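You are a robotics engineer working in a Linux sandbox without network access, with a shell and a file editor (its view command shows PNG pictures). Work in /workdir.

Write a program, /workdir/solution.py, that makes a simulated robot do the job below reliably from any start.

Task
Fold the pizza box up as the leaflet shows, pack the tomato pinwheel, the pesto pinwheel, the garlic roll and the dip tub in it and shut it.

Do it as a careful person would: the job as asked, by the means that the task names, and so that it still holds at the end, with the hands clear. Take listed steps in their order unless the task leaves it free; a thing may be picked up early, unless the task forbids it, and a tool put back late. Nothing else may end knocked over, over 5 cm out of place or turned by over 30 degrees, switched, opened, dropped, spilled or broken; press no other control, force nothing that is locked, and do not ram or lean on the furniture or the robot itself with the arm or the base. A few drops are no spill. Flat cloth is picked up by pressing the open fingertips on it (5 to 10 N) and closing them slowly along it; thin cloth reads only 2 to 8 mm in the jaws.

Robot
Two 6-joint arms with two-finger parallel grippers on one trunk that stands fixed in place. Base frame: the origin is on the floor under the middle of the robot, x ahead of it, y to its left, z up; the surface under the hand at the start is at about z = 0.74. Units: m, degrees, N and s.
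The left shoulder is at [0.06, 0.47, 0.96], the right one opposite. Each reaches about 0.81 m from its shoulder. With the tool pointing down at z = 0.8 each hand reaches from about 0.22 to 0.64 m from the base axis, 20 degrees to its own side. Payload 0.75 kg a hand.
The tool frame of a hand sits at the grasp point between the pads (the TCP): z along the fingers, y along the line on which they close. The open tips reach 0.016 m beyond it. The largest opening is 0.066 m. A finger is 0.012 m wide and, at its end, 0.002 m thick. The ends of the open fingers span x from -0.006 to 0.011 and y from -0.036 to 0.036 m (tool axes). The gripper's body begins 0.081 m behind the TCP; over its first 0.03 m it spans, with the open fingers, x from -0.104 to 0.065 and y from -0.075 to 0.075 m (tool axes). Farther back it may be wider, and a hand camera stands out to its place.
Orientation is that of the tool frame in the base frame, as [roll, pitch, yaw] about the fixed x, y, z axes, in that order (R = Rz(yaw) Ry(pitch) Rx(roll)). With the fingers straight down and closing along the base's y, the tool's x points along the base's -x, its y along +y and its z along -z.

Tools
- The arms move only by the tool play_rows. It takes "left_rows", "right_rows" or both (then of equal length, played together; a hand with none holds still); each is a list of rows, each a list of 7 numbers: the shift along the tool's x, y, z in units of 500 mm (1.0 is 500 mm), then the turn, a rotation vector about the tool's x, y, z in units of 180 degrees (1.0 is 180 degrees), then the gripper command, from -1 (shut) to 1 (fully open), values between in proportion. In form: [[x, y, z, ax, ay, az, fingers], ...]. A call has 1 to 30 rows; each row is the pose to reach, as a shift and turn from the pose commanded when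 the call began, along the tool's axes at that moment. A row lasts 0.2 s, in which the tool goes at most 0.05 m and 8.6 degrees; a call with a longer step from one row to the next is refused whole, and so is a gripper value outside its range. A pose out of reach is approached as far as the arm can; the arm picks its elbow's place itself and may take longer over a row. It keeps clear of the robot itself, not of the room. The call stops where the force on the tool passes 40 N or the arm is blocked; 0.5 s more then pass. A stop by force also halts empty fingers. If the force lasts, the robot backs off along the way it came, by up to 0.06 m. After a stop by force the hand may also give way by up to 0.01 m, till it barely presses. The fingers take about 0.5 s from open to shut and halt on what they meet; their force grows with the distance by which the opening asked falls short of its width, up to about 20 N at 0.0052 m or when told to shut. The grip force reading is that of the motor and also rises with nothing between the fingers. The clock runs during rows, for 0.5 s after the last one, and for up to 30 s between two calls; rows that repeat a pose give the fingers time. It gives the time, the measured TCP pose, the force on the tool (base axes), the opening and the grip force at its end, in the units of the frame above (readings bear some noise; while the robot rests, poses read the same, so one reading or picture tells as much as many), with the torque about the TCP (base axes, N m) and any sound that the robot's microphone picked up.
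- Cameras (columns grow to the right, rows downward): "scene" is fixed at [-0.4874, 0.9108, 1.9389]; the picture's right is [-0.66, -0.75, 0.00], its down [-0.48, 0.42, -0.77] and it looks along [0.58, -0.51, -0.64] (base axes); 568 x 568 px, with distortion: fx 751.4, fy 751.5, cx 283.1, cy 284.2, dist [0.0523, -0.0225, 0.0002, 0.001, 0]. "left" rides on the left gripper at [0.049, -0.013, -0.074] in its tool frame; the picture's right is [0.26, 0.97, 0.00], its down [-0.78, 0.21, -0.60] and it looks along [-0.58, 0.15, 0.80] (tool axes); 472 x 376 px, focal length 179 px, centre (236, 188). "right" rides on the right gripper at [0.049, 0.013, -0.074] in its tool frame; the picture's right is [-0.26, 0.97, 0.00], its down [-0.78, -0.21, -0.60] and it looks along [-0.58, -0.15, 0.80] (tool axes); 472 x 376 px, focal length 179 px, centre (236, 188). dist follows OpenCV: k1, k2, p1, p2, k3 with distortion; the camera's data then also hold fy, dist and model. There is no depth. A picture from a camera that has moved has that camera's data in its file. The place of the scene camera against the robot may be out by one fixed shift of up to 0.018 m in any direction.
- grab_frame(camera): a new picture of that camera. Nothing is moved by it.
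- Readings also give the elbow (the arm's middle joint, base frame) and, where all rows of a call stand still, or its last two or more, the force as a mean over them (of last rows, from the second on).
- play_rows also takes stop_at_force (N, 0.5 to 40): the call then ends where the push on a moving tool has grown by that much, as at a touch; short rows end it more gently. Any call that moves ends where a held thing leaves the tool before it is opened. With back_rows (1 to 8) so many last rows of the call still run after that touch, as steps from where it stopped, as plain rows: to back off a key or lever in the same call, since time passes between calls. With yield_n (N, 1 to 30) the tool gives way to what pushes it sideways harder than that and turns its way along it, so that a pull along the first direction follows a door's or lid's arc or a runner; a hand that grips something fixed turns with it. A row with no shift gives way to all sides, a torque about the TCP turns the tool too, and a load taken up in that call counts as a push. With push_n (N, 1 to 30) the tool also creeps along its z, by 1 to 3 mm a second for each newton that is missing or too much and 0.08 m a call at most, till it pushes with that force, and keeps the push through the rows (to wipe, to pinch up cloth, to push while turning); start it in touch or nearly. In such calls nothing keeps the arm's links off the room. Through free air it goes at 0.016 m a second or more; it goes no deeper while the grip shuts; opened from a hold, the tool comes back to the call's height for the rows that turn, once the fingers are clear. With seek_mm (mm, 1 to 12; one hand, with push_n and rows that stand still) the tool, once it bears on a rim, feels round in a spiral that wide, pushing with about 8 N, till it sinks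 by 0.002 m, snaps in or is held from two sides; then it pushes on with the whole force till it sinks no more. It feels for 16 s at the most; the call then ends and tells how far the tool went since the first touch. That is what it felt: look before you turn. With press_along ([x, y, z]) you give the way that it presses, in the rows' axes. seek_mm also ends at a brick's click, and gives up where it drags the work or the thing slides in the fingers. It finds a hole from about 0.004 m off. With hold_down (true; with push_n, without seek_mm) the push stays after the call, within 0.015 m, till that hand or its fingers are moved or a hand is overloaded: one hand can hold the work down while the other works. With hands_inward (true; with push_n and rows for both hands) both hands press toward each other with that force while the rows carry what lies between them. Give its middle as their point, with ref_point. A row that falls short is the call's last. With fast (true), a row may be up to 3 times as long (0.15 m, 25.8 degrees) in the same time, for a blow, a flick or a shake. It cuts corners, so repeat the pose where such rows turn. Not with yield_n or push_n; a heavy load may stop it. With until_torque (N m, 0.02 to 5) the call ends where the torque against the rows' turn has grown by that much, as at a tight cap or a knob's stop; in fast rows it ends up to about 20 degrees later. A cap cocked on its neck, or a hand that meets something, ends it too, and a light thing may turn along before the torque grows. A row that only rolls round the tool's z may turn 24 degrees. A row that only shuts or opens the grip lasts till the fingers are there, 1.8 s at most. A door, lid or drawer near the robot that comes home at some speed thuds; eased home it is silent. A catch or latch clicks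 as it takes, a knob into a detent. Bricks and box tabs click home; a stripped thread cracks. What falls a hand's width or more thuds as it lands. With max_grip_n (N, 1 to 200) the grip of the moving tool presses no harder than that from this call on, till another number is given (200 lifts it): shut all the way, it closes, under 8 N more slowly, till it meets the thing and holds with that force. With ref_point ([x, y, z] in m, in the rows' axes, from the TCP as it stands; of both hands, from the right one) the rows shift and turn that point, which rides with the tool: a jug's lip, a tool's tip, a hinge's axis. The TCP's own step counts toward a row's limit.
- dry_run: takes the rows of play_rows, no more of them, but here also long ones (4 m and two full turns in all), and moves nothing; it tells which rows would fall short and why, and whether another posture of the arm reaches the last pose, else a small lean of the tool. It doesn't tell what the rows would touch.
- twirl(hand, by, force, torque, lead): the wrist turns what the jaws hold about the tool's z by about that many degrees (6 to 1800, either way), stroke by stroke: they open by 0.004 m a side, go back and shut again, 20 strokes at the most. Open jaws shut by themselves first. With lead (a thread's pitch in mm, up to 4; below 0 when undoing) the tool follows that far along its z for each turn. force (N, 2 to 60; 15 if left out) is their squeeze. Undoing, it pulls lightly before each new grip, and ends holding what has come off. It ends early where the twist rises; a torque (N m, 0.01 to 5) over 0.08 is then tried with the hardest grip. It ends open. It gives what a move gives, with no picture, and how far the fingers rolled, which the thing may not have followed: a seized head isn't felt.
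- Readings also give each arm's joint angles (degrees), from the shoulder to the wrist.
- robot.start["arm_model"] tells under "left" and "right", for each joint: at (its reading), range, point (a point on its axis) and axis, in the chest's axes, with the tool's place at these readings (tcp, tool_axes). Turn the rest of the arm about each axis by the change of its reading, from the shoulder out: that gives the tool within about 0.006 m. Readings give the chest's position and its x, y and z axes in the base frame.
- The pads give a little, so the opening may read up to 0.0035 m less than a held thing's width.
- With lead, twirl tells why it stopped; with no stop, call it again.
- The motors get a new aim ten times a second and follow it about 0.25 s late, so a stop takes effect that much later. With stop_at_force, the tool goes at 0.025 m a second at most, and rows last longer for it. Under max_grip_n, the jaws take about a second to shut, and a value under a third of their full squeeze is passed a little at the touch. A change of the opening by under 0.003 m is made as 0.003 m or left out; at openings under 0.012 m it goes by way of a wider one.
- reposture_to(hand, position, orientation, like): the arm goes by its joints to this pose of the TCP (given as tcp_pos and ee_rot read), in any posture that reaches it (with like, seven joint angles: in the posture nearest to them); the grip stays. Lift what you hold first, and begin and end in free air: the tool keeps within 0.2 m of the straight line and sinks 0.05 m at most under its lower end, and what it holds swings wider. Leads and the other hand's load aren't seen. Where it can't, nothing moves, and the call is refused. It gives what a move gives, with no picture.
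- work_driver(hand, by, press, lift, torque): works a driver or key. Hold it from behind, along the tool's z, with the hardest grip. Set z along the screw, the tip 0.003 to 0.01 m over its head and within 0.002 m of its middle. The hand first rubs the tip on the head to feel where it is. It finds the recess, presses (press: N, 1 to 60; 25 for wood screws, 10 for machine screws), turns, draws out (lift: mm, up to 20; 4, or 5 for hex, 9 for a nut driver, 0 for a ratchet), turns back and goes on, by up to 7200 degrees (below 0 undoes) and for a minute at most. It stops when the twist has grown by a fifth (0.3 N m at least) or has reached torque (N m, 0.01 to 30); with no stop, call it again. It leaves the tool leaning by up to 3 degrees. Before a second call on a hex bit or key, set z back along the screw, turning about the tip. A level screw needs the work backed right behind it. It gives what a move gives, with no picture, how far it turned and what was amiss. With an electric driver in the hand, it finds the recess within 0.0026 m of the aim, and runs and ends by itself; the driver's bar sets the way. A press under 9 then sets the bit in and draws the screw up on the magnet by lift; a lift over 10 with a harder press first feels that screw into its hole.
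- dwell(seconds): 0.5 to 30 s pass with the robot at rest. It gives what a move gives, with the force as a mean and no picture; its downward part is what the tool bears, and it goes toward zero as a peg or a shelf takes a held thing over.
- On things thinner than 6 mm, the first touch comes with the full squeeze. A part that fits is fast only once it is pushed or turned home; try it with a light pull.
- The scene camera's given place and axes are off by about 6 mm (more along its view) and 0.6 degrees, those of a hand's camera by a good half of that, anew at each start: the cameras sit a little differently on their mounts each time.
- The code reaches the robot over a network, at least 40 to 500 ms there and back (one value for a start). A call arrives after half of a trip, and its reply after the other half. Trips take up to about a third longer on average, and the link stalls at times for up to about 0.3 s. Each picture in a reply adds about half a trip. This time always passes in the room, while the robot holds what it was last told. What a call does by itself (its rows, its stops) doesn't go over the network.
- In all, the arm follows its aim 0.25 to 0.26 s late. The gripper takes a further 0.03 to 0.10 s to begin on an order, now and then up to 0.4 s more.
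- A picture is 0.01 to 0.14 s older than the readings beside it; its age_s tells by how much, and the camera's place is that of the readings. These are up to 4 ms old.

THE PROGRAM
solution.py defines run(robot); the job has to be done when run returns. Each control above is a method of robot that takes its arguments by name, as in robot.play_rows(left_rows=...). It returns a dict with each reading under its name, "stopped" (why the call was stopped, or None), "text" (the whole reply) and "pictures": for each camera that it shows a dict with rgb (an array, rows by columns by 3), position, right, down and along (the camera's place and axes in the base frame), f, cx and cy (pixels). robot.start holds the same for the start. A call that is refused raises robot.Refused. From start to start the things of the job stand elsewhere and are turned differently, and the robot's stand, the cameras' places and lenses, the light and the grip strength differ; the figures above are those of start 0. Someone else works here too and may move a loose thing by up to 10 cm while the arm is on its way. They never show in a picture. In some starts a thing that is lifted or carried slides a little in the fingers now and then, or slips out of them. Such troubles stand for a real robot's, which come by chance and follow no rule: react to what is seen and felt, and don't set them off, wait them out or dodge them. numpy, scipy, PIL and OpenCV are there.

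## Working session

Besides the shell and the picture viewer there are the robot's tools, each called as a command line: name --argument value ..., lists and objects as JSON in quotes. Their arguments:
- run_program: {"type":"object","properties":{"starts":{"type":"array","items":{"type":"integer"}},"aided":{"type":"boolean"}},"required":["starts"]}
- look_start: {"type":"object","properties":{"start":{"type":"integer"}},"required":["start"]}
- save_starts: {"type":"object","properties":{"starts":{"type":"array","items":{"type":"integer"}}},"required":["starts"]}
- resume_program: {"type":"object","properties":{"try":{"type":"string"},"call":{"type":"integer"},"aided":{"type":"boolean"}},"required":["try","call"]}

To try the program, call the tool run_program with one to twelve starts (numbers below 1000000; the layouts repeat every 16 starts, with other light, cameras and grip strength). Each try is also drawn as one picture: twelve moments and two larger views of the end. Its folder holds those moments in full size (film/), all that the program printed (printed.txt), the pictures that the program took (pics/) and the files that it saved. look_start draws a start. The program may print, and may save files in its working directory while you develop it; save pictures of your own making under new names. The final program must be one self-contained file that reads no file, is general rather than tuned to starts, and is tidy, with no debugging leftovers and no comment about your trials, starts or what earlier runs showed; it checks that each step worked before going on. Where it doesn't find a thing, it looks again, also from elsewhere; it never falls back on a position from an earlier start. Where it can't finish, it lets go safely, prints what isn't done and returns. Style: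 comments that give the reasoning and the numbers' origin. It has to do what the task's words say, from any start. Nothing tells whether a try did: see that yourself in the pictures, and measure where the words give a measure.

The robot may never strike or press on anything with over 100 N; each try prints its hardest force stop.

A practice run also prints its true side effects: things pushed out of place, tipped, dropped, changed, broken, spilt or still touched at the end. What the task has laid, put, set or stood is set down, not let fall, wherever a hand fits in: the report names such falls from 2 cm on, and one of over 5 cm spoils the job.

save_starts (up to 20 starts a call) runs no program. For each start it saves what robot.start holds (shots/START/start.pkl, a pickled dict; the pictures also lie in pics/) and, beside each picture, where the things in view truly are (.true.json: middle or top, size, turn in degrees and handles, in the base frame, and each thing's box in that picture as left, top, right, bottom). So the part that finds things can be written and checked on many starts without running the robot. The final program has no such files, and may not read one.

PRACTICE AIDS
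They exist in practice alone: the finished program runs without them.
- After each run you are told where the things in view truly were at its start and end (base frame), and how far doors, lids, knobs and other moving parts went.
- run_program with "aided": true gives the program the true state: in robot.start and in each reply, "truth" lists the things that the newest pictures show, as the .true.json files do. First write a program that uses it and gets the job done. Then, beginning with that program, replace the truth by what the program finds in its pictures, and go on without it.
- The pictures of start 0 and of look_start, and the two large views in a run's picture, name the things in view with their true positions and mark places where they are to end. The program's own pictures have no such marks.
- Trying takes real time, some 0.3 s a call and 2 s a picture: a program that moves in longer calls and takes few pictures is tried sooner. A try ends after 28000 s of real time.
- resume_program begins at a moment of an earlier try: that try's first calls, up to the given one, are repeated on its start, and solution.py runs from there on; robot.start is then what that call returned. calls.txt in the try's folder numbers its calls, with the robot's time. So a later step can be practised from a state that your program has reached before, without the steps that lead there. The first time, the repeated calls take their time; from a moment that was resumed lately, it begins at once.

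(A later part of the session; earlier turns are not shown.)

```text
truly, at the end (base frame, m): pizza box middle [0.393, -0.029, 0.741], turned -177.0 degrees; serving board middle [0.442, 0.314, 0.746], turned -70.0 degrees; pizza box back wall middle [0.398, -0.117, 0.767], turned to 87.9 degrees (shut 90.0, open 0.0); pizza box left back ear middle [0.451, -0.108, 0.767], turned to 92.7 degrees (shut 90.0, open 0.0); pizza box wall top middle [0.388, 0.054, 0.792], turned to 88.8 degrees (shut 90.0, open 0.0); pizza box front wall middle [0.387, 0.057, 0.767], turned to 89.4 degrees (shut 90.0, open 0.0); pizza box inner wall middle [0.388, 0.05, 0.767], turned to 90.3 degrees (shut 90.0, open 0.0); pizza box right lid wing middle [0.319, -0.037, 0.772], turned to 98.6 degrees (shut 90.0, open 0.0); pizza box lid flap middle [0.388, 0.046, 0.77], turned to 87.2 degrees (shut 90.0, open 0.0); pizza box right side middle [0.311, -0.034, 0.767], turned to 89.4 degrees (shut 90.0, open 0.0); pizza box lid middle [0.393, -0.036, 0.791], turned to 92.6 degrees (shut 90.0, open 0.0)
truly, parts that move: pizza box right side turns from 90 (shut) to 0 (open) degrees: 0 at the start, -4.5 to 143 on the way, 89.4 at the end; pizza box right front ear turns from 90 (shut) to 0 (open) degrees: -0 at the start, -17.5 to 155.7 on the way, 89.6 at the end; pizza box right back ear turns from 90 (shut) to 0 (open) degrees: 0 at the start, -17.5 to 172 on the way, 92.8 at the end; pizza box front wall turns from 90 (shut) to 0 (open) degrees: -0 at the start, -0 to 90.7 on the way, 89.4 at the end; pizza box back wall turns from 90 (shut) to 0 (open) degrees: -0 at the start, -0.8 to 90.7 on the way, 87.9 at the end; pizza box wall top turns from 90 (shut) to 0 (open) degrees: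 -0 at the start, -0 to 98 on the way, 88.8 at the end; pizza box inner wall turns from 90 (shut) to 0 (open) degrees: 0 at the start, 0 to 112.6 on the way, 90.3 at the end; pizza box right lid wing turns from 90 (shut) to 0 (open) degrees: 0 at the start, 0 to 172 on the way, 98.6 at the end
The box is folded, packed and shut.

start 1330: the program ran to its end; ended at 811 s after 400 calls; force stops 0; side effects: none; picture: runs/115_start1330/film.png
truly, at the start (base frame, m): pizza box middle [0.409, -0.041, 0.741], turned -171.0 degrees; tomato pinwheel middle [0.348, 0.283, 0.764], turned -73.0 degrees; pizza box inside top [0.409, -0.042, 0.743], turned -171.0 degrees; pesto pinwheel middle [0.42, 0.333, 0.764], turned 57.0 degrees; garlic roll middle [0.465, 0.257, 0.767], turned -103.0 degrees; dip tub middle [0.536, 0.307, 0.767], turned -103.0 degrees; pizza box right side middle [0.303, -0.058, 0.741], turned to 0.0 degrees (shut 90.0, open 0.0); pizza box right front ear middle [0.286, 0.053, 0.741], turned to -0.0 degrees (shut 90.0, open 0.0); pizza box front wall middle [0.391, 0.07, 0.741], turned to -0.0 degrees (shut 90.0, open 0.0); pizza box wall top middle [0.386, 0.098, 0.741], turned to -0.0 degrees (shut 90.0, open 0.0); pizza box right back ear middle [0.321, -0.167, 0.741], turned to 0.0 degrees (shut 90.0, open 0.0); pizza box back wall middle [0.426, -0.151, 0.741], turned to -0.0 degrees (shut 90.0, open 0.0); pizza box inner wall middle [0.382, 0.125, 0.741], turned to 0.0 degrees (shut 90.0, open 0.0); pizza box left side middle [0.514, -0.024, 0.741], turned to 0.0 degrees (shut 90.0, open 0.0); serving board middle [0.441, 0.295, 0.746], turned -103.0 degrees; pizza box left front ear middle [0.496, 0.087, 0.741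], turned to -0.0 degrees (shut 90.0, open 0.0)
truly, at the end (base frame, m): pizza box middle [0.388, -0.027, 0.741], turned -176.0 degrees; serving board middle [0.441, 0.295, 0.746], turned -103.0 degrees; pizza box back wall middle [0.394, -0.114, 0.767], turned to 88.2 degrees (shut 90.0, open 0.0); pizza box wall top middle [0.382, 0.056, 0.791], turned to 90.7 degrees (shut 90.0, open 0.0); pizza box front wall middle [0.382, 0.06, 0.767], turned to 89.4 degrees (shut 90.0, open 0.0); pizza box right lid wing middle [0.314, -0.036, 0.771], turned to 96.4 degrees (shut 90.0, open 0.0); pizza box inner wall middle [0.382, 0.053, 0.767], turned to 88.4 degrees (shut 90.0, open 0.0); pizza box lid flap middle [0.382, 0.048, 0.768], turned to 87.1 degrees (shut 90.0, open 0.0); pizza box right side middle [0.306, -0.033, 0.767], turned to 89.4 degrees (shut 90.0, open 0.0); pizza box lid middle [0.388, -0.033, 0.79], turned to 92.7 degrees (shut 90.0, open 0.0)
truly, parts that move: pizza box right side turns from 90 (shut) to 0 (open) degrees: 0 at the start, -3.5 to 144.6 on the way, 89.4 at the end; pizza box right front ear turns from 90 (shut) to 0 (open) degrees: -0 at the start, -22.4 to 155.9 on the way, 89.6 at the end; pizza box front wall turns from 90 (shut) to 0 (open) degrees: -0 at the start, -0 to 91 on the way, 89.4 at the end; pizza box wall top turns from 90 (shut) to 0 (open) degrees: -0 at the start, -0 to 97.3 on the way, 90.7 at the end; pizza box right back ear turns from 90 (shut) to 0 (open) degrees: 0 at the start, -22.4 to 172 on the way, 89.5 at the end; pizza box back wall turns from 90 (shut) to 0 (open) degrees: -0 at the start, -0.7 to 90.6 on the way, 88.2 at the end; pizza box inner wall turns from 90 (shut) to 0 (open) degrees: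 0 at the start, 0 to 106.9 on the way, 88.4 at the end; pizza box left side turns from 90 (shut) to 0 (open) degrees: 0 at the start, 0 to 139.2 on the way, 89.5 at the end
The box is folded, packed and shut.

start 1331: the program ran to its end; ended at 906 s after 413 calls; force stops 0; side effects: none; picture: runs/115_start1331/film.png
truly, at the start (base frame, m): pizza box middle [0.412, -0.002, 0.741], turned 151.0 degrees; tomato pinwheel middle [0.387, 0.252, 0.764], turned -62.0 degrees; pizza box inside top [0.411, -0.003, 0.743], turned 151.0 degrees; pesto pinwheel middle [0.449, 0.314, 0.764], turned 68.0 degrees; garlic roll middle [0.507, 0.248, 0.767], turned -92.0 degrees; dip tub middle [0.567, 0.31, 0.767], turned -92.0 degrees; pizza box right side middle [0.319, 0.051, 0.741], turned to -0.0 degrees (shut 90.0, open 0.0); pizza box right back ear middle [0.265, -0.047, 0.741], turned to 0.0 degrees (shut 90.0, open 0.0); pizza box back wall middle [0.357, -0.099, 0.741], turned to -0.0 degrees (shut 90.0, open 0.0); pizza box right front ear middle [0.374, 0.149, 0.741], turned to -0.0 degrees (shut 90.0, open 0.0); pizza box right lid wing middle [0.219, -0.148, 0.741], turned to 0.0 degrees (shut 90.0, open 0.0); pizza box lid middle [0.305, -0.192, 0.741], turned to -0.0 degrees (shut 90.0, open 0.0); pizza box front wall middle [0.467, 0.096, 0.741], turned to -0.0 degrees (shut 90.0, open 0.0); pizza box wall top middle [0.48, 0.121, 0.741], turned to -0.0 degrees (shut 90.0, open 0.0); pizza box left side middle [0.505, -0.054, 0.741], turned to -0.0 degrees (shut 90.0, open 0.0); pizza box left back ear middle [0.45, -0.151, 0.741], turned to 0.0 degrees (shut 90.0, open 0.0)
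truly, at the end (base frame, m): pizza box middle [0.392, -0.03, 0.741], turned -176.0 degrees; serving board middle [0.476, 0.281, 0.746], turned -92.0 degrees; pizza box back wall middle [0.398, -0.117, 0.767], turned to 87.6 degrees (shut 90.0, open 0.0); pizza box wall top middle [0.386, 0.054, 0.792], turned to 89.9 degrees (shut 90.0, open 0.0); pizza box front wall middle [0.386, 0.057, 0.767], turned to 89.4 degrees (shut 90.0, open 0.0); pizza box right lid wing middle [0.318, -0.039, 0.771], turned to 97.5 degrees (shut 90.0, open 0.0); pizza box inner wall middle [0.386, 0.05, 0.767], turned to 89.3 degrees (shut 90.0, open 0.0); pizza box right side middle [0.31, -0.036, 0.767], turned to 89.4 degrees (shut 90.0, open 0.0); pizza box lid flap middle [0.387, 0.045, 0.769], turned to 86.7 degrees (shut 90.0, open 0.0); pizza box lid middle [0.392, -0.037, 0.791], turned to 93.0 degrees (shut 90.0, open 0.0)
truly, parts that move: pizza box right side turns from 90 (shut) to 0 (open) degrees: -0 at the start, -4.5 to 142 on the way, 89.4 at the end; pizza box right back ear turns from 90 (shut) to 0 (open) degrees: 0 at the start, -15.2 to 172 on the way, 89.5 at the end; pizza box back wall turns from 90 (shut) to 0 (open) degrees: -0 at the start, -1.5 to 90.6 on the way, 87.6 at the end; pizza box right front ear turns from 90 (shut) to 0 (open) degrees: -0 at the start, -15.3 to 155.6 on the way, 89.6 at the end; pizza box right lid wing turns from 90 (shut) to 0 (open) degrees: 0 at the start, 0 to 172 on the way, 97.5 at the end; pizza box lid turns from 90 (shut) to 0 (open) degrees: -0 at the start, -1.6 to 93 on the way, 93 at the end; pizza box front wall turns from 90 (shut) to 0 (open) degrees: -0 at the start, -0 to 90.8 on the way, 89.4 at the end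; pizza box wall top turns from 90 (shut) to 0 (open) degrees: -0 at the start, -0 to 97.5 on the way, 89.9 at the end
The box is folded, packed and shut.

start 1332: the program ran to its end; ended at 840 s after 412 calls; force stops 0; side effects: none; picture: runs/115_start1332/film.png
truly, at the start (base frame, m): pizza box middle [0.476, -0.06, 0.741], turned -162.0 degrees; tomato pinwheel middle [0.427, 0.258, 0.764], turned -46.0 degrees; pizza box inside top [0.477, -0.062, 0.743], turned -162.0 degrees; pesto pinwheel middle [0.47, 0.335, 0.764], turned 84.0 degrees; garlic roll middle [0.543, 0.287, 0.767], turned -76.0 degrees; dip tub middle [0.584, 0.363, 0.767], turned -76.0 degrees; pizza box right front ear middle [0.34, 0.013, 0.741], turned to -0.0 degrees (shut 90.0, open 0.0); pizza box right side middle [0.375, -0.094, 0.741], turned to 0.0 degrees (shut 90.0, open 0.0); serving board middle [0.505, 0.31, 0.746], turned -76.0 degrees; pizza box front wall middle [0.441, 0.046, 0.741], turned to -0.0 degrees (shut 90.0, open 0.0); pizza box wall top middle [0.432, 0.073, 0.741], turned to -0.0 degrees (shut 90.0, open 0.0); pizza box inner wall middle [0.424, 0.099, 0.741], turned to 0.0 degrees (shut 90.0, open 0.0); pizza box right back ear middle [0.409, -0.199, 0.741], turned to 0.0 degrees (shut 90.0, open 0.0); pizza box back wall middle [0.511, -0.167, 0.741], turned to -0.0 degrees (shut 90.0, open 0.0); pizza box left front ear middle [0.542, 0.08, 0.741], turned to -0.0 degrees (shut 90.0, open 0.0); pizza box left side middle [0.577, -0.027, 0.741], turned to 0.0 degrees (shut 90.0, open 0.0)
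truly, at the end (base frame, m): pizza box middle [0.391, -0.031, 0.741], turned -176.0 degrees; serving board middle [0.505, 0.31, 0.746], turned -76.0 degrees; pizza box back wall middle [0.396, -0.118, 0.767], turned to 87.7 degrees (shut 90.0, open 0.0); pizza box wall top middle [0.385, 0.052, 0.792], turned to 89.1 degrees (shut 90.0, open 0.0); pizza box front wall middle [0.385, 0.056, 0.767], turned to 89.4 degrees (shut 90.0, open 0.0); pizza box right lid wing middle [0.316, -0.04, 0.773], turned to 97.1 degrees (shut 90.0, open 0.0); pizza box lid flap middle [0.386, 0.044, 0.772], turned to 87.6 degrees (shut 90.0, open 0.0); pizza box right side middle [0.309, -0.037, 0.767], turned to 89.3 degrees (shut 90.0, open 0.0); pizza box lid middle [0.391, -0.038, 0.792], turned to 92.1 degrees (shut 90.0, open 0.0)
truly, parts that move: pizza box right front ear turns from 90 (shut) to 0 (open) degrees: -0 at the start, -19.7 to 154.8 on the way, 89.6 at the end; pizza box right side turns from 90 (shut) to 0 (open) degrees: 0 at the start, -1.5 to 143.6 on the way, 89.3 at the end; pizza box front wall turns from 90 (shut) to 0 (open) degrees: -0 at the start, -0 to 90.7 on the way, 89.4 at the end; pizza box wall top turns from 90 (shut) to 0 (open) degrees: -0 at the start, -0.1 to 96.7 on the way, 89.1 at the end; pizza box inner wall turns from 90 (shut) to 0 (open) degrees: 0 at the start, -0.1 to 107.3 on the way, 90.1 at the end; pizza box right back ear turns from 90 (shut) to 0 (open) degrees: 0 at the start, -19.7 to 172 on the way, 91.9 at the end; pizza box back wall turns from 90 (shut) to 0 (open) degrees: -0 at the start, -1.2 to 90.6 on the way, 87.7 at the end; pizza box left front ear turns from 90 (shut) to 0 (open) degrees: -0 at the start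, -7.8 to 145.8 on the way, 89.6 at the end
The box is folded, packed and shut.

start 1333: the program ran to its end; ended at 421 s after 186 calls; force stops 0; side effects: none; picture: runs/115_start1333/film.png
truly, at the start (base frame, m): pizza box middle [0.449, -0.02, 0.741], turned -170.0 degrees; tomato pinwheel middle [0.366, 0.259, 0.764], turned -57.0 degrees; pizza box inside top [0.449, -0.022, 0.743], turned -170.0 degrees; pesto pinwheel middle [0.423, 0.325, 0.764], turned 73.0 degrees; garlic roll middle [0.486, 0.264, 0.767], turned -87.0 degrees; dip tub middle [0.541, 0.331, 0.767], turned -87.0 degrees; serving board middle [0.453, 0.295, 0.746], turned -87.0 degrees; pizza box inner wall middle [0.419, 0.145, 0.741], turned to 0.0 degrees (shut 90.0, open 0.0); pizza box right side middle [0.344, -0.039, 0.741], turned to 0.0 degrees (shut 90.0, open 0.0); pizza box right front ear middle [0.324, 0.071, 0.741], turned to -0.0 degrees (shut 90.0, open 0.0); pizza box wall top middle [0.424, 0.118, 0.741], turned to -0.0 degrees (shut 90.0, open 0.0); pizza box front wall middle [0.429, 0.09, 0.741], turned to -0.0 degrees (shut 90.0, open 0.0); pizza box right back ear middle [0.364, -0.149, 0.741], turned to 0.0 degrees (shut 90.0, open 0.0); pizza box left front ear middle [0.534, 0.109, 0.741], turned to -0.0 degrees (shut 90.0, open 0.0); pizza box back wall middle [0.469, -0.13, 0.741], turned to -0.0 degrees (shut 90.0, open 0.0); pizza box left side middle [0.554, -0.001, 0.741], turned to 0.0 degrees (shut 90.0, open 0.0)
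truly, at the end (base frame, m): pizza box middle [0.393, -0.038, 0.742], turned -170.0 degrees; tomato pinwheel middle [0.366, 0.259, 0.764], turned -57.0 degrees; pizza box inside top [0.393, -0.04, 0.743], turned -170.0 degrees; pesto pinwheel middle [0.423, 0.325, 0.764], turned 73.0 degrees; garlic roll middle [0.486, 0.264, 0.767], turned -87.0 degrees; dip tub middle [0.541, 0.331, 0.767], turned -87.0 degrees; pizza box right lid wing middle [0.337, -0.273, 0.742], turned to 1.0 degrees (shut 90.0, open 0.0); pizza box lid flap middle [0.449, -0.353, 0.742], turned to 0.3 degrees (shut 90.0, open 0.0); serving board middle [0.453, 0.295, 0.746], turned -87.0 degrees; pizza box lid middle [0.431, -0.253, 0.741], turned to 0.2 degrees (shut 90.0, open 0.0); pizza box right back ear middle [0.347, -0.129, 0.773], turned to 92.8 degrees (shut 90.0, open 0.0); pizza box back wall middle [0.412, -0.148, 0.742], turned to -0.2 degrees (shut 90.0, open 0.0); pizza box inner wall middle [0.363, 0.127, 0.742], turned to -0.0 degrees (shut 90.0, open 0.0); pizza box left lid wing middle [0.527, -0.239, 0.742], turned to 0.3 degrees (shut 90.0, open 0.0); pizza box wall top middle [0.368, 0.1, 0.742], turned to -0.0 degrees (shut 90.0, open 0.0); pizza box left back ear middle [0.466, -0.107, 0.773], turned to 94.0 degrees (shut 90.0, open 0.0)
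truly, parts that move: pizza box inner wall turns from 90 (shut) to 0 (open) degrees: 0 at the start, 0 to 0 on the way, -0 at the end; pizza box right side turns from 90 (shut) to 0 (open) degrees: 0 at the start, -6.9 to 142.4 on the way, 75.3 at the end; pizza box right front ear turns from 90 (shut) to 0 (open) degrees: -0 at the start, -15.9 to 147.4 on the way, 79.5 at the end; pizza box wall top turns from 90 (shut) to 0 (open) degrees: -0 at the start, -0 to -0 on the way, -0 at the end; pizza box front wall turns from 90 (shut) to 0 (open) degrees: -0 at the start, -0 to 1 on the way, 0.1 at the end; pizza box right back ear turns from 90 (shut) to 0 (open) degrees: 0 at the start, -15.9 to 172 on the way, 92.8 at the end; pizza box left front ear turns from 90 (shut) to 0 (open) degrees: -0 at the start, -6.2 to -0 on the way, -0.6 at the end; pizza box back wall turns from 90 (shut) to 0 (open) degrees: -0 at the start, -1.7 to 3.9 on the way, -0.2 at the end
the far front ear: the box has been moved
the far front ear: right hand out of reach, approached as far as the arm can
the far front ear: right hand out of reach, approached as far as the arm can
the far front ear: right hand out of reach, approached as far as the arm can
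Not done: the far front ear, raising the front wall, locking the front wall, floating the lid, the near wing, the far wing, the flap, packing the tomato pinwheel, packing the pesto pinwheel, packing the garlic roll, packing the dip tub, shutting the lid

start 1334: the program ran to its end; ended at 846 s after 413 calls; force stops 0; side effects: none; picture: runs/115_start1334/film.png
truly, at the start (base frame, m): pizza box middle [0.475, -0.066, 0.741], turned -164.0 degrees; tomato pinwheel middle [0.419, 0.239, 0.764], turned -63.0 degrees; pizza box inside top [0.476, -0.068, 0.743], turned -164.0 degrees; pesto pinwheel middle [0.482, 0.299, 0.764], turned 67.0 degrees; garlic roll middle [0.539, 0.232, 0.767], turned -93.0 degrees; dip tub middle [0.6, 0.293, 0.767], turned -93.0 degrees; serving board middle [0.508, 0.266, 0.746], turned -93.0 degrees; pizza box right side middle [0.373, -0.096, 0.741], turned to 0.0 degrees (shut 90.0, open 0.0); pizza box right front ear middle [0.341, 0.012, 0.741], turned to -0.0 degrees (shut 90.0, open 0.0); pizza box front wall middle [0.444, 0.041, 0.741], turned to -0.0 degrees (shut 90.0, open 0.0); pizza box wall top middle [0.436, 0.069, 0.741], turned to -0.0 degrees (shut 90.0, open 0.0); pizza box right back ear middle [0.404, -0.203, 0.741], turned to 0.0 degrees (shut 90.0, open 0.0); pizza box inner wall middle [0.428, 0.095, 0.741], turned to 0.0 degrees (shut 90.0, open 0.0); pizza box back wall middle [0.506, -0.173, 0.741], turned to -0.0 degrees (shut 90.0, open 0.0); pizza box left side middle [0.578, -0.036, 0.741], turned to 0.0 degrees (shut 90.0, open 0.0); pizza box left front ear middle [0.546, 0.072, 0.741], turned to -0.0 degrees (shut 90.0, open 0.0)
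truly, at the end (base frame, m): pizza box middle [0.395, -0.028, 0.741], turned -175.0 degrees; serving board middle [0.508, 0.266, 0.746], turned -93.0 degrees; pizza box back wall middle [0.402, -0.115, 0.767], turned to 87.6 degrees (shut 90.0, open 0.0); pizza box wall top middle [0.388, 0.055, 0.792], turned to 88.9 degrees (shut 90.0, open 0.0); pizza box front wall middle [0.388, 0.059, 0.767], turned to 89.4 degrees (shut 90.0, open 0.0); pizza box right lid wing middle [0.32, -0.037, 0.774], turned to 96.4 degrees (shut 90.0, open 0.0); pizza box inner wall middle [0.388, 0.051, 0.767], turned to 90.3 degrees (shut 90.0, open 0.0); pizza box lid flap middle [0.389, 0.047, 0.774], turned to 88.3 degrees (shut 90.0, open 0.0); pizza box right side middle [0.313, -0.035, 0.767], turned to 89.3 degrees (shut 90.0, open 0.0); pizza box lid middle [0.395, -0.035, 0.793], turned to 91.2 degrees (shut 90.0, open 0.0)
truly, parts that move: pizza box right side turns from 90 (shut) to 0 (open) degrees: 0 at the start, -1.8 to 141.9 on the way, 89.3 at the end; pizza box right front ear turns from 90 (shut) to 0 (open) degrees: -0 at the start, -15.1 to 156.2 on the way, 89.6 at the end; pizza box front wall turns from 90 (shut) to 0 (open) degrees: -0 at the start, -0 to 91.2 on the way, 89.4 at the end; pizza box wall top turns from 90 (shut) to 0 (open) degrees: -0 at the start, -0 to 98.3 on the way, 88.9 at the end; pizza box right back ear turns from 90 (shut) to 0 (open) degrees: 0 at the start, -15 to 172 on the way, 91.5 at the end; pizza box inner wall turns from 90 (shut) to 0 (open) degrees: 0 at the start, 0 to 108.5 on the way, 90.3 at the end; pizza box back wall turns from 90 (shut) to 0 (open) degrees: -0 at the start, -0.6 to 90.6 on the way, 87.6 at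 the end; pizza box left side turns from 90 (shut) to 0 (open) degrees: 0 at the start, 0 to 138.9 on the way, 89.5 at the end
The box is folded, packed and shut.

start 1335: the program ran to its end; ended at 889 s after 447 calls; force stops 0; side effects: none; picture: runs/115_start1335/film.png
truly, at the start (base frame, m): pizza box middle [0.43, -0.008, 0.741], turned 141.0 degrees; tomato pinwheel middle [0.336, 0.286, 0.764], turned -58.0 degrees; pizza box inside top [0.429, -0.01, 0.743], turned 141.0 degrees; pesto pinwheel middle [0.394, 0.352, 0.764], turned 72.0 degrees; garlic roll middle [0.456, 0.29, 0.767], turned -88.0 degrees; dip tub middle [0.512, 0.356, 0.767], turned -88.0 degrees; pizza box right back ear middle [0.277, -0.027, 0.741], turned to 0.0 degrees (shut 90.0, open 0.0); pizza box right side middle [0.348, 0.059, 0.741], turned to 0.0 degrees (shut 90.0, open 0.0); pizza box back wall middle [0.359, -0.095, 0.741], turned to -0.0 degrees (shut 90.0, open 0.0); pizza box right lid wing middle [0.215, -0.119, 0.741], turned to 0.0 degrees (shut 90.0, open 0.0); pizza box right front ear middle [0.419, 0.146, 0.741], turned to -0.0 degrees (shut 90.0, open 0.0); pizza box lid middle [0.292, -0.177, 0.741], turned to -0.0 degrees (shut 90.0, open 0.0); serving board middle [0.423, 0.321, 0.746], turned -88.0 degrees; pizza box front wall middle [0.501, 0.078, 0.741], turned to -0.0 degrees (shut 90.0, open 0.0); pizza box wall top middle [0.519, 0.1, 0.741], turned to -0.0 degrees (shut 90.0, open 0.0); pizza box left back ear middle [0.442, -0.162, 0.741], turned to 0.0 degrees (shut 90.0, open 0.0)
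truly, at the end (base frame, m): pizza box middle [0.389, -0.026, 0.741], turned -176.0 degrees; serving board middle [0.423, 0.321, 0.746], turned -88.0 degrees; pizza box back wall middle [0.396, -0.113, 0.767], turned to 87.6 degrees (shut 90.0, open 0.0); pizza box left back ear middle [0.449, -0.104, 0.767], turned to 91.0 degrees (shut 90.0, open 0.0); pizza box wall top middle [0.383, 0.057, 0.792], turned to 90.1 degrees (shut 90.0, open 0.0); pizza box front wall middle [0.383, 0.061, 0.767], turned to 89.4 degrees (shut 90.0, open 0.0); pizza box right lid wing middle [0.315, -0.035, 0.772], turned to 96.6 degrees (shut 90.0, open 0.0); pizza box lid flap middle [0.384, 0.049, 0.77], turned to 87.1 degrees (shut 90.0, open 0.0); pizza box right side middle [0.308, -0.032, 0.767], turned to 89.4 degrees (shut 90.0, open 0.0); pizza box lid middle [0.39, -0.033, 0.791], turned to 92.6 degrees (shut 90.0, open 0.0)
truly, parts that move: pizza box right back ear turns from 90 (shut) to 0 (open) degrees: 0 at the start, -20 to 172 on the way, 91 at the end; pizza box right side turns from 90 (shut) to 0 (open) degrees: 0 at the start, -5 to 143.8 on the way, 89.4 at the end; pizza box back wall turns from 90 (shut) to 0 (open) degrees: -0 at the start, -1.3 to 90.6 on the way, 87.6 at the end; pizza box right lid wing turns from 90 (shut) to 0 (open) degrees: 0 at the start, 0 to 172 on the way, 96.6 at the end; pizza box right front ear turns from 90 (shut) to 0 (open) degrees: -0 at the start, -20 to 155.4 on the way, 89.6 at the end; pizza box lid turns from 90 (shut) to 0 (open) degrees: -0 at the start, -1.8 to 92.6 on the way, 92.6 at the end; pizza box front wall turns from 90 (shut) to 0 (open) degrees: -0 at the start, -0 to 90.7 on the way, 89.4 at the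 end; pizza box wall top turns from 90 (shut) to 0 (open) degrees: -0 at the start, -0 to 98.1 on the way, 90.1 at the end
the flap: the flap stands at 34 degrees only
The box is folded, packed and shut.

start 1336: the program ran to its end; ended at 956 s after 422 calls; force stops 0; side effects: none; picture: runs/115_start1336/film.png
truly, at the start (base frame, m): pizza box middle [0.45, -0.045, 0.741], turned 150.0 degrees; tomato pinwheel middle [0.393, 0.277, 0.764], turned -64.0 degrees; pizza box inside top [0.449, -0.047, 0.743], turned 150.0 degrees; pesto pinwheel middle [0.457, 0.337, 0.764], turned 66.0 degrees; garlic roll middle [0.513, 0.269, 0.767], turned -94.0 degrees; dip tub middle [0.575, 0.329, 0.767], turned -94.0 degrees; pizza box right side middle [0.358, 0.009, 0.741], turned to 0.0 degrees (shut 90.0, open 0.0); pizza box right back ear middle [0.302, -0.087, 0.741], turned to 0.0 degrees (shut 90.0, open 0.0); pizza box right front ear middle [0.415, 0.106, 0.741], turned to -0.0 degrees (shut 90.0, open 0.0); pizza box back wall middle [0.393, -0.142, 0.741], turned to -0.0 degrees (shut 90.0, open 0.0); serving board middle [0.483, 0.303, 0.746], turned -94.0 degrees; pizza box right lid wing middle [0.255, -0.187, 0.741], turned to 0.0 degrees (shut 90.0, open 0.0); pizza box front wall middle [0.507, 0.051, 0.741], turned to -0.0 degrees (shut 90.0, open 0.0); pizza box lid middle [0.34, -0.233, 0.741], turned to 0.0 degrees (shut 90.0, open 0.0); pizza box wall top middle [0.521, 0.076, 0.741], turned to -0.0 degrees (shut 90.0, open 0.0); pizza box inner wall middle [0.535, 0.1, 0.741], turned to -0.0 degrees (shut 90.0, open 0.0)
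truly, at the end (base frame, m): pizza box middle [0.395, -0.021, 0.741], turned -174.0 degrees; serving board middle [0.483, 0.303, 0.746], turned -94.0 degrees; pizza box back wall middle [0.403, -0.108, 0.767], turned to 87.9 degrees (shut 90.0, open 0.0); pizza box wall top middle [0.387, 0.062, 0.792], turned to 88.5 degrees (shut 90.0, open 0.0); pizza box front wall middle [0.386, 0.066, 0.767], turned to 89.4 degrees (shut 90.0, open 0.0); pizza box inner wall middle [0.387, 0.059, 0.767], turned to 90.7 degrees (shut 90.0, open 0.0); pizza box right lid wing middle [0.321, -0.032, 0.771], turned to 97.5 degrees (shut 90.0, open 0.0); pizza box lid flap middle [0.387, 0.054, 0.769], turned to 87.1 degrees (shut 90.0, open 0.0); pizza box right side middle [0.313, -0.029, 0.767], turned to 89.5 degrees (shut 90.0, open 0.0); pizza box lid middle [0.395, -0.028, 0.791], turned to 92.7 degrees (shut 90.0, open 0.0)
truly, parts that move: pizza box right side turns from 90 (shut) to 0 (open) degrees: 0 at the start, -4.7 to 141.6 on the way, 89.5 at the end; pizza box right back ear turns from 90 (shut) to 0 (open) degrees: 0 at the start, -14 to 172 on the way, 92.7 at the end; pizza box right front ear turns from 90 (shut) to 0 (open) degrees: -0 at the start, -14 to 155.3 on the way, 89.6 at the end; pizza box back wall turns from 90 (shut) to 0 (open) degrees: -0 at the start, -0.6 to 90.7 on the way, 87.9 at the end; pizza box right lid wing turns from 90 (shut) to 0 (open) degrees: 0 at the start, 0 to 172 on the way, 97.5 at the end; pizza box front wall turns from 90 (shut) to 0 (open) degrees: -0 at the start, -0 to 91.1 on the way, 89.4 at the end; pizza box lid turns from 90 (shut) to 0 (open) degrees: 0 at the start, -2.4 to 92.7 on the way, 92.7 at the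 end; pizza box wall top turns from 90 (shut) to 0 (open) degrees: -0 at the start, -0 to 97.4 on the way, 88.5 at the end
The box is folded, packed and shut.

start 1337: the program ran to its end; ended at 889 s after 415 calls; force stops 0; side effects: none; picture: runs/115_start1337/film.png
truly, at the start (base frame, m): pizza box middle [0.394, -0.04, 0.741], turned 166.0 degrees; tomato pinwheel middle [0.487, 0.24, 0.764], turned -57.0 degrees; pizza box inside top [0.393, -0.042, 0.743], turned 166.0 degrees; pesto pinwheel middle [0.543, 0.307, 0.764], turned 73.0 degrees; garlic roll middle [0.607, 0.247, 0.767], turned -87.0 degrees; dip tub middle [0.661, 0.314, 0.767], turned -87.0 degrees; pizza box right side middle [0.29, -0.014, 0.741], turned to -0.0 degrees (shut 90.0, open 0.0); pizza box front wall middle [0.421, 0.068, 0.741], turned to -0.0 degrees (shut 90.0, open 0.0); pizza box right front ear middle [0.318, 0.095, 0.741], turned to -0.0 degrees (shut 90.0, open 0.0); pizza box back wall middle [0.366, -0.148, 0.741], turned to -0.0 degrees (shut 90.0, open 0.0); pizza box right back ear middle [0.263, -0.122, 0.741], turned to 0.0 degrees (shut 90.0, open 0.0); pizza box wall top middle [0.428, 0.096, 0.741], turned to -0.0 degrees (shut 90.0, open 0.0); pizza box left side middle [0.497, -0.066, 0.741], turned to -0.0 degrees (shut 90.0, open 0.0); pizza box inner wall middle [0.435, 0.123, 0.741], turned to -0.0 degrees (shut 90.0, open 0.0); pizza box left front ear middle [0.524, 0.043, 0.741], turned to -0.0 degrees (shut 90.0, open 0.0); pizza box left back ear middle [0.469, -0.174, 0.741], turned to 0.0 degrees (shut 90.0, open 0.0)
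truly, at the end (base frame, m): pizza box middle [0.392, -0.024, 0.741], turned -176.0 degrees; pizza box back wall middle [0.398, -0.111, 0.767], turned to 87.7 degrees (shut 90.0, open 0.0); serving board middle [0.573, 0.277, 0.746], turned -87.0 degrees; pizza box wall top middle [0.386, 0.06, 0.792], turned to 88.9 degrees (shut 90.0, open 0.0); pizza box front wall middle [0.385, 0.063, 0.767], turned to 89.4 degrees (shut 90.0, open 0.0); pizza box inner wall middle [0.386, 0.056, 0.767], turned to 90.2 degrees (shut 90.0, open 0.0); pizza box lid flap middle [0.386, 0.052, 0.769], turned to 86.8 degrees (shut 90.0, open 0.0); pizza box right lid wing middle [0.318, -0.033, 0.771], turned to 97.2 degrees (shut 90.0, open 0.0); pizza box right side middle [0.31, -0.029, 0.767], turned to 89.4 degrees (shut 90.0, open 0.0); pizza box lid middle [0.392, -0.03, 0.791], turned to 92.9 degrees (shut 90.0, open 0.0)
truly, parts that move: pizza box right side turns from 90 (shut) to 0 (open) degrees: -0 at the start, -4.2 to 141.6 on the way, 89.4 at the end; pizza box front wall turns from 90 (shut) to 0 (open) degrees: -0 at the start, -0 to 91.2 on the way, 89.4 at the end; pizza box right front ear turns from 90 (shut) to 0 (open) degrees: -0 at the start, -14.1 to 154.8 on the way, 89.6 at the end; pizza box back wall turns from 90 (shut) to 0 (open) degrees: -0 at the start, -0.8 to 90.6 on the way, 87.7 at the end; pizza box right back ear turns from 90 (shut) to 0 (open) degrees: 0 at the start, -14.1 to 172 on the way, 91.6 at the end; pizza box wall top turns from 90 (shut) to 0 (open) degrees: -0 at the start, -0 to 97.4 on the way, 88.9 at the end; pizza box left side turns from 90 (shut) to 0 (open) degrees: -0 at the start, -0 to 138.1 on the way, 89.4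 at the end; pizza box inner wall turns from 90 (shut) to 0 (open) degrees: -0 at the start, -0 to 111.2 on the way, 90.2 at the end
The box is folded, packed and shut.
```

```bash
cd /workdir; ls; wc -l solution.py src/*; cat runs/115_start1333/printed.txt | head -100; ls runs/115_start1333 runs/115_start1333/pics | head -150
```

```text
at.sh
build.py
e1.py
e2.py
e3.py
e4.py
e5.py
e6.py
ed.py
endm.py
ex.sh
final_068.py
final_083.py
final_105.py
final_115.py
fm.pkl
fz.sh
ha.sh
hack_1321.py
hack_abort.py
hack_at.py
hack_bias.py
hack_drop.py
hack_fuzz.py
hack_move.py
hack_noise.py
hack_re.py
hack_route.py
hb.sh
hd.sh
lf.sh
lg.sh
lib.py
lint.py
mont.py
off.py
old_exp
pf.py
pics
pp.py
pv.py
runs
shots
sm.sh
solution.py
src
src_048
src_067
src_068
src_083
src_089
src_101
src_105
src_115
src_old
start0
t1.py
t10.py
t11.py
t12.py
t13.py
t14.py
t15.py
t16.py
t2.py
t20.py
t21.py
t22.py
t23.py
t24.pkl
t24.py
t25.pkl
t25.py
t26.py
t27.py
t28.py
t29.py
t3.py
t30.py
t31.py
t32.py
t33.py
t34.py
t35.py
t36.py
t37.py
t38.py
t4.py
t40.py
t5.py
t6.py
t7.py
t8.py
t9.py
v
  1844 solution.py
   157 src/a_math.py
   114 src/b_box.py
   313 src/c_est.py
    56 src/c_food.py
   284 src/d_move.py
    85 src/dev.py
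   272 src/e_job.py
   652 src/f_job.py
  3777 total
the far front ear: the box has been moved
the far front ear: right hand out of reach, approached as far as the arm can
the far front ear: right hand out of reach, approached as far as the arm can
the far front ear: right hand out of reach, approached as far as the arm can
Not done: the far front ear, raising the front wall, locking the front wall, floating the lid, the near wing, the far wing, the flap, packing the tomato pinwheel, packing the pesto pinwheel, packing the garlic roll, packing the dip tub, shutting the lid
runs/115_start1333:
calls.txt
film
film.png
pics
printed.txt
solution.py

runs/115_start1333/pics:
000_left.json
000_left.png
000_right.json
000_right.png
000_scene.json
000_scene.png
012_scene.json
012_scene.png
016_left.json
016_left.png
017_right.json
017_right.png
021_right.json
021_right.png
024_right.json
024_right.png
026_right.json
026_right.png
029_right.json
029_right.png
031_right.json
031_right.png
034_right.json
034_right.png
036_right.json
036_right.png
039_right.json
039_right.png
043_left.json
043_left.png
046_left.json
046_left.png
048_left.json
048_left.png
051_left.json
051_left.png
053_left.json
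053_left.png
056_left.json
056_left.png
058_left.json
058_left.png
061_left.json
061_left.png
064_scene.json
064_scene.png
068_scene.json
068_scene.png
069_left.json
069_left.png
070_right.json
070_right.png
075_scene.json
075_scene.png
076_left.json
076_left.png
077_right.json
077_right.png
088_scene.json
088_scene.png
089_left.json
089_left.png
090_right.json
090_right.png
100_scene.json
100_scene.png
101_left.json
101_left.png
102_right.json
102_right.png
104_scene.json
104_scene.png
105_left.json
105_left.png
106_right.json
106_right.png
111_scene.json
111_scene.png
112_left.json
112_left.png
113_right.json
113_right.png
121_scene.json
121_scene.png
122_left.json
122_left.png
123_right.json
123_right.png
131_scene.json
131_scene.png
132_left.json
132_left.png
133_right.json
133_right.png
135_scene.json
135_scene.png
136_left.json
136_left.png
137_right.json
137_right.png
141_scene.json
141_scene.png
142_left.json
142_left.png
143_right.json
143_right.png
155_scene.json
155_scene.png
156_left.json
156_left.png
157_right.json
157_right.png
172_scene.json
172_scene.png
173_left.json
173_left.png
174_right.json
174_right.png
178_scene.json
178_scene.png
179_left.json
179_left.png
180_right.json
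180_right.png
187_scene.json
187_scene.png
188_left.json
188_left.png
189_right.json
189_right.png
```

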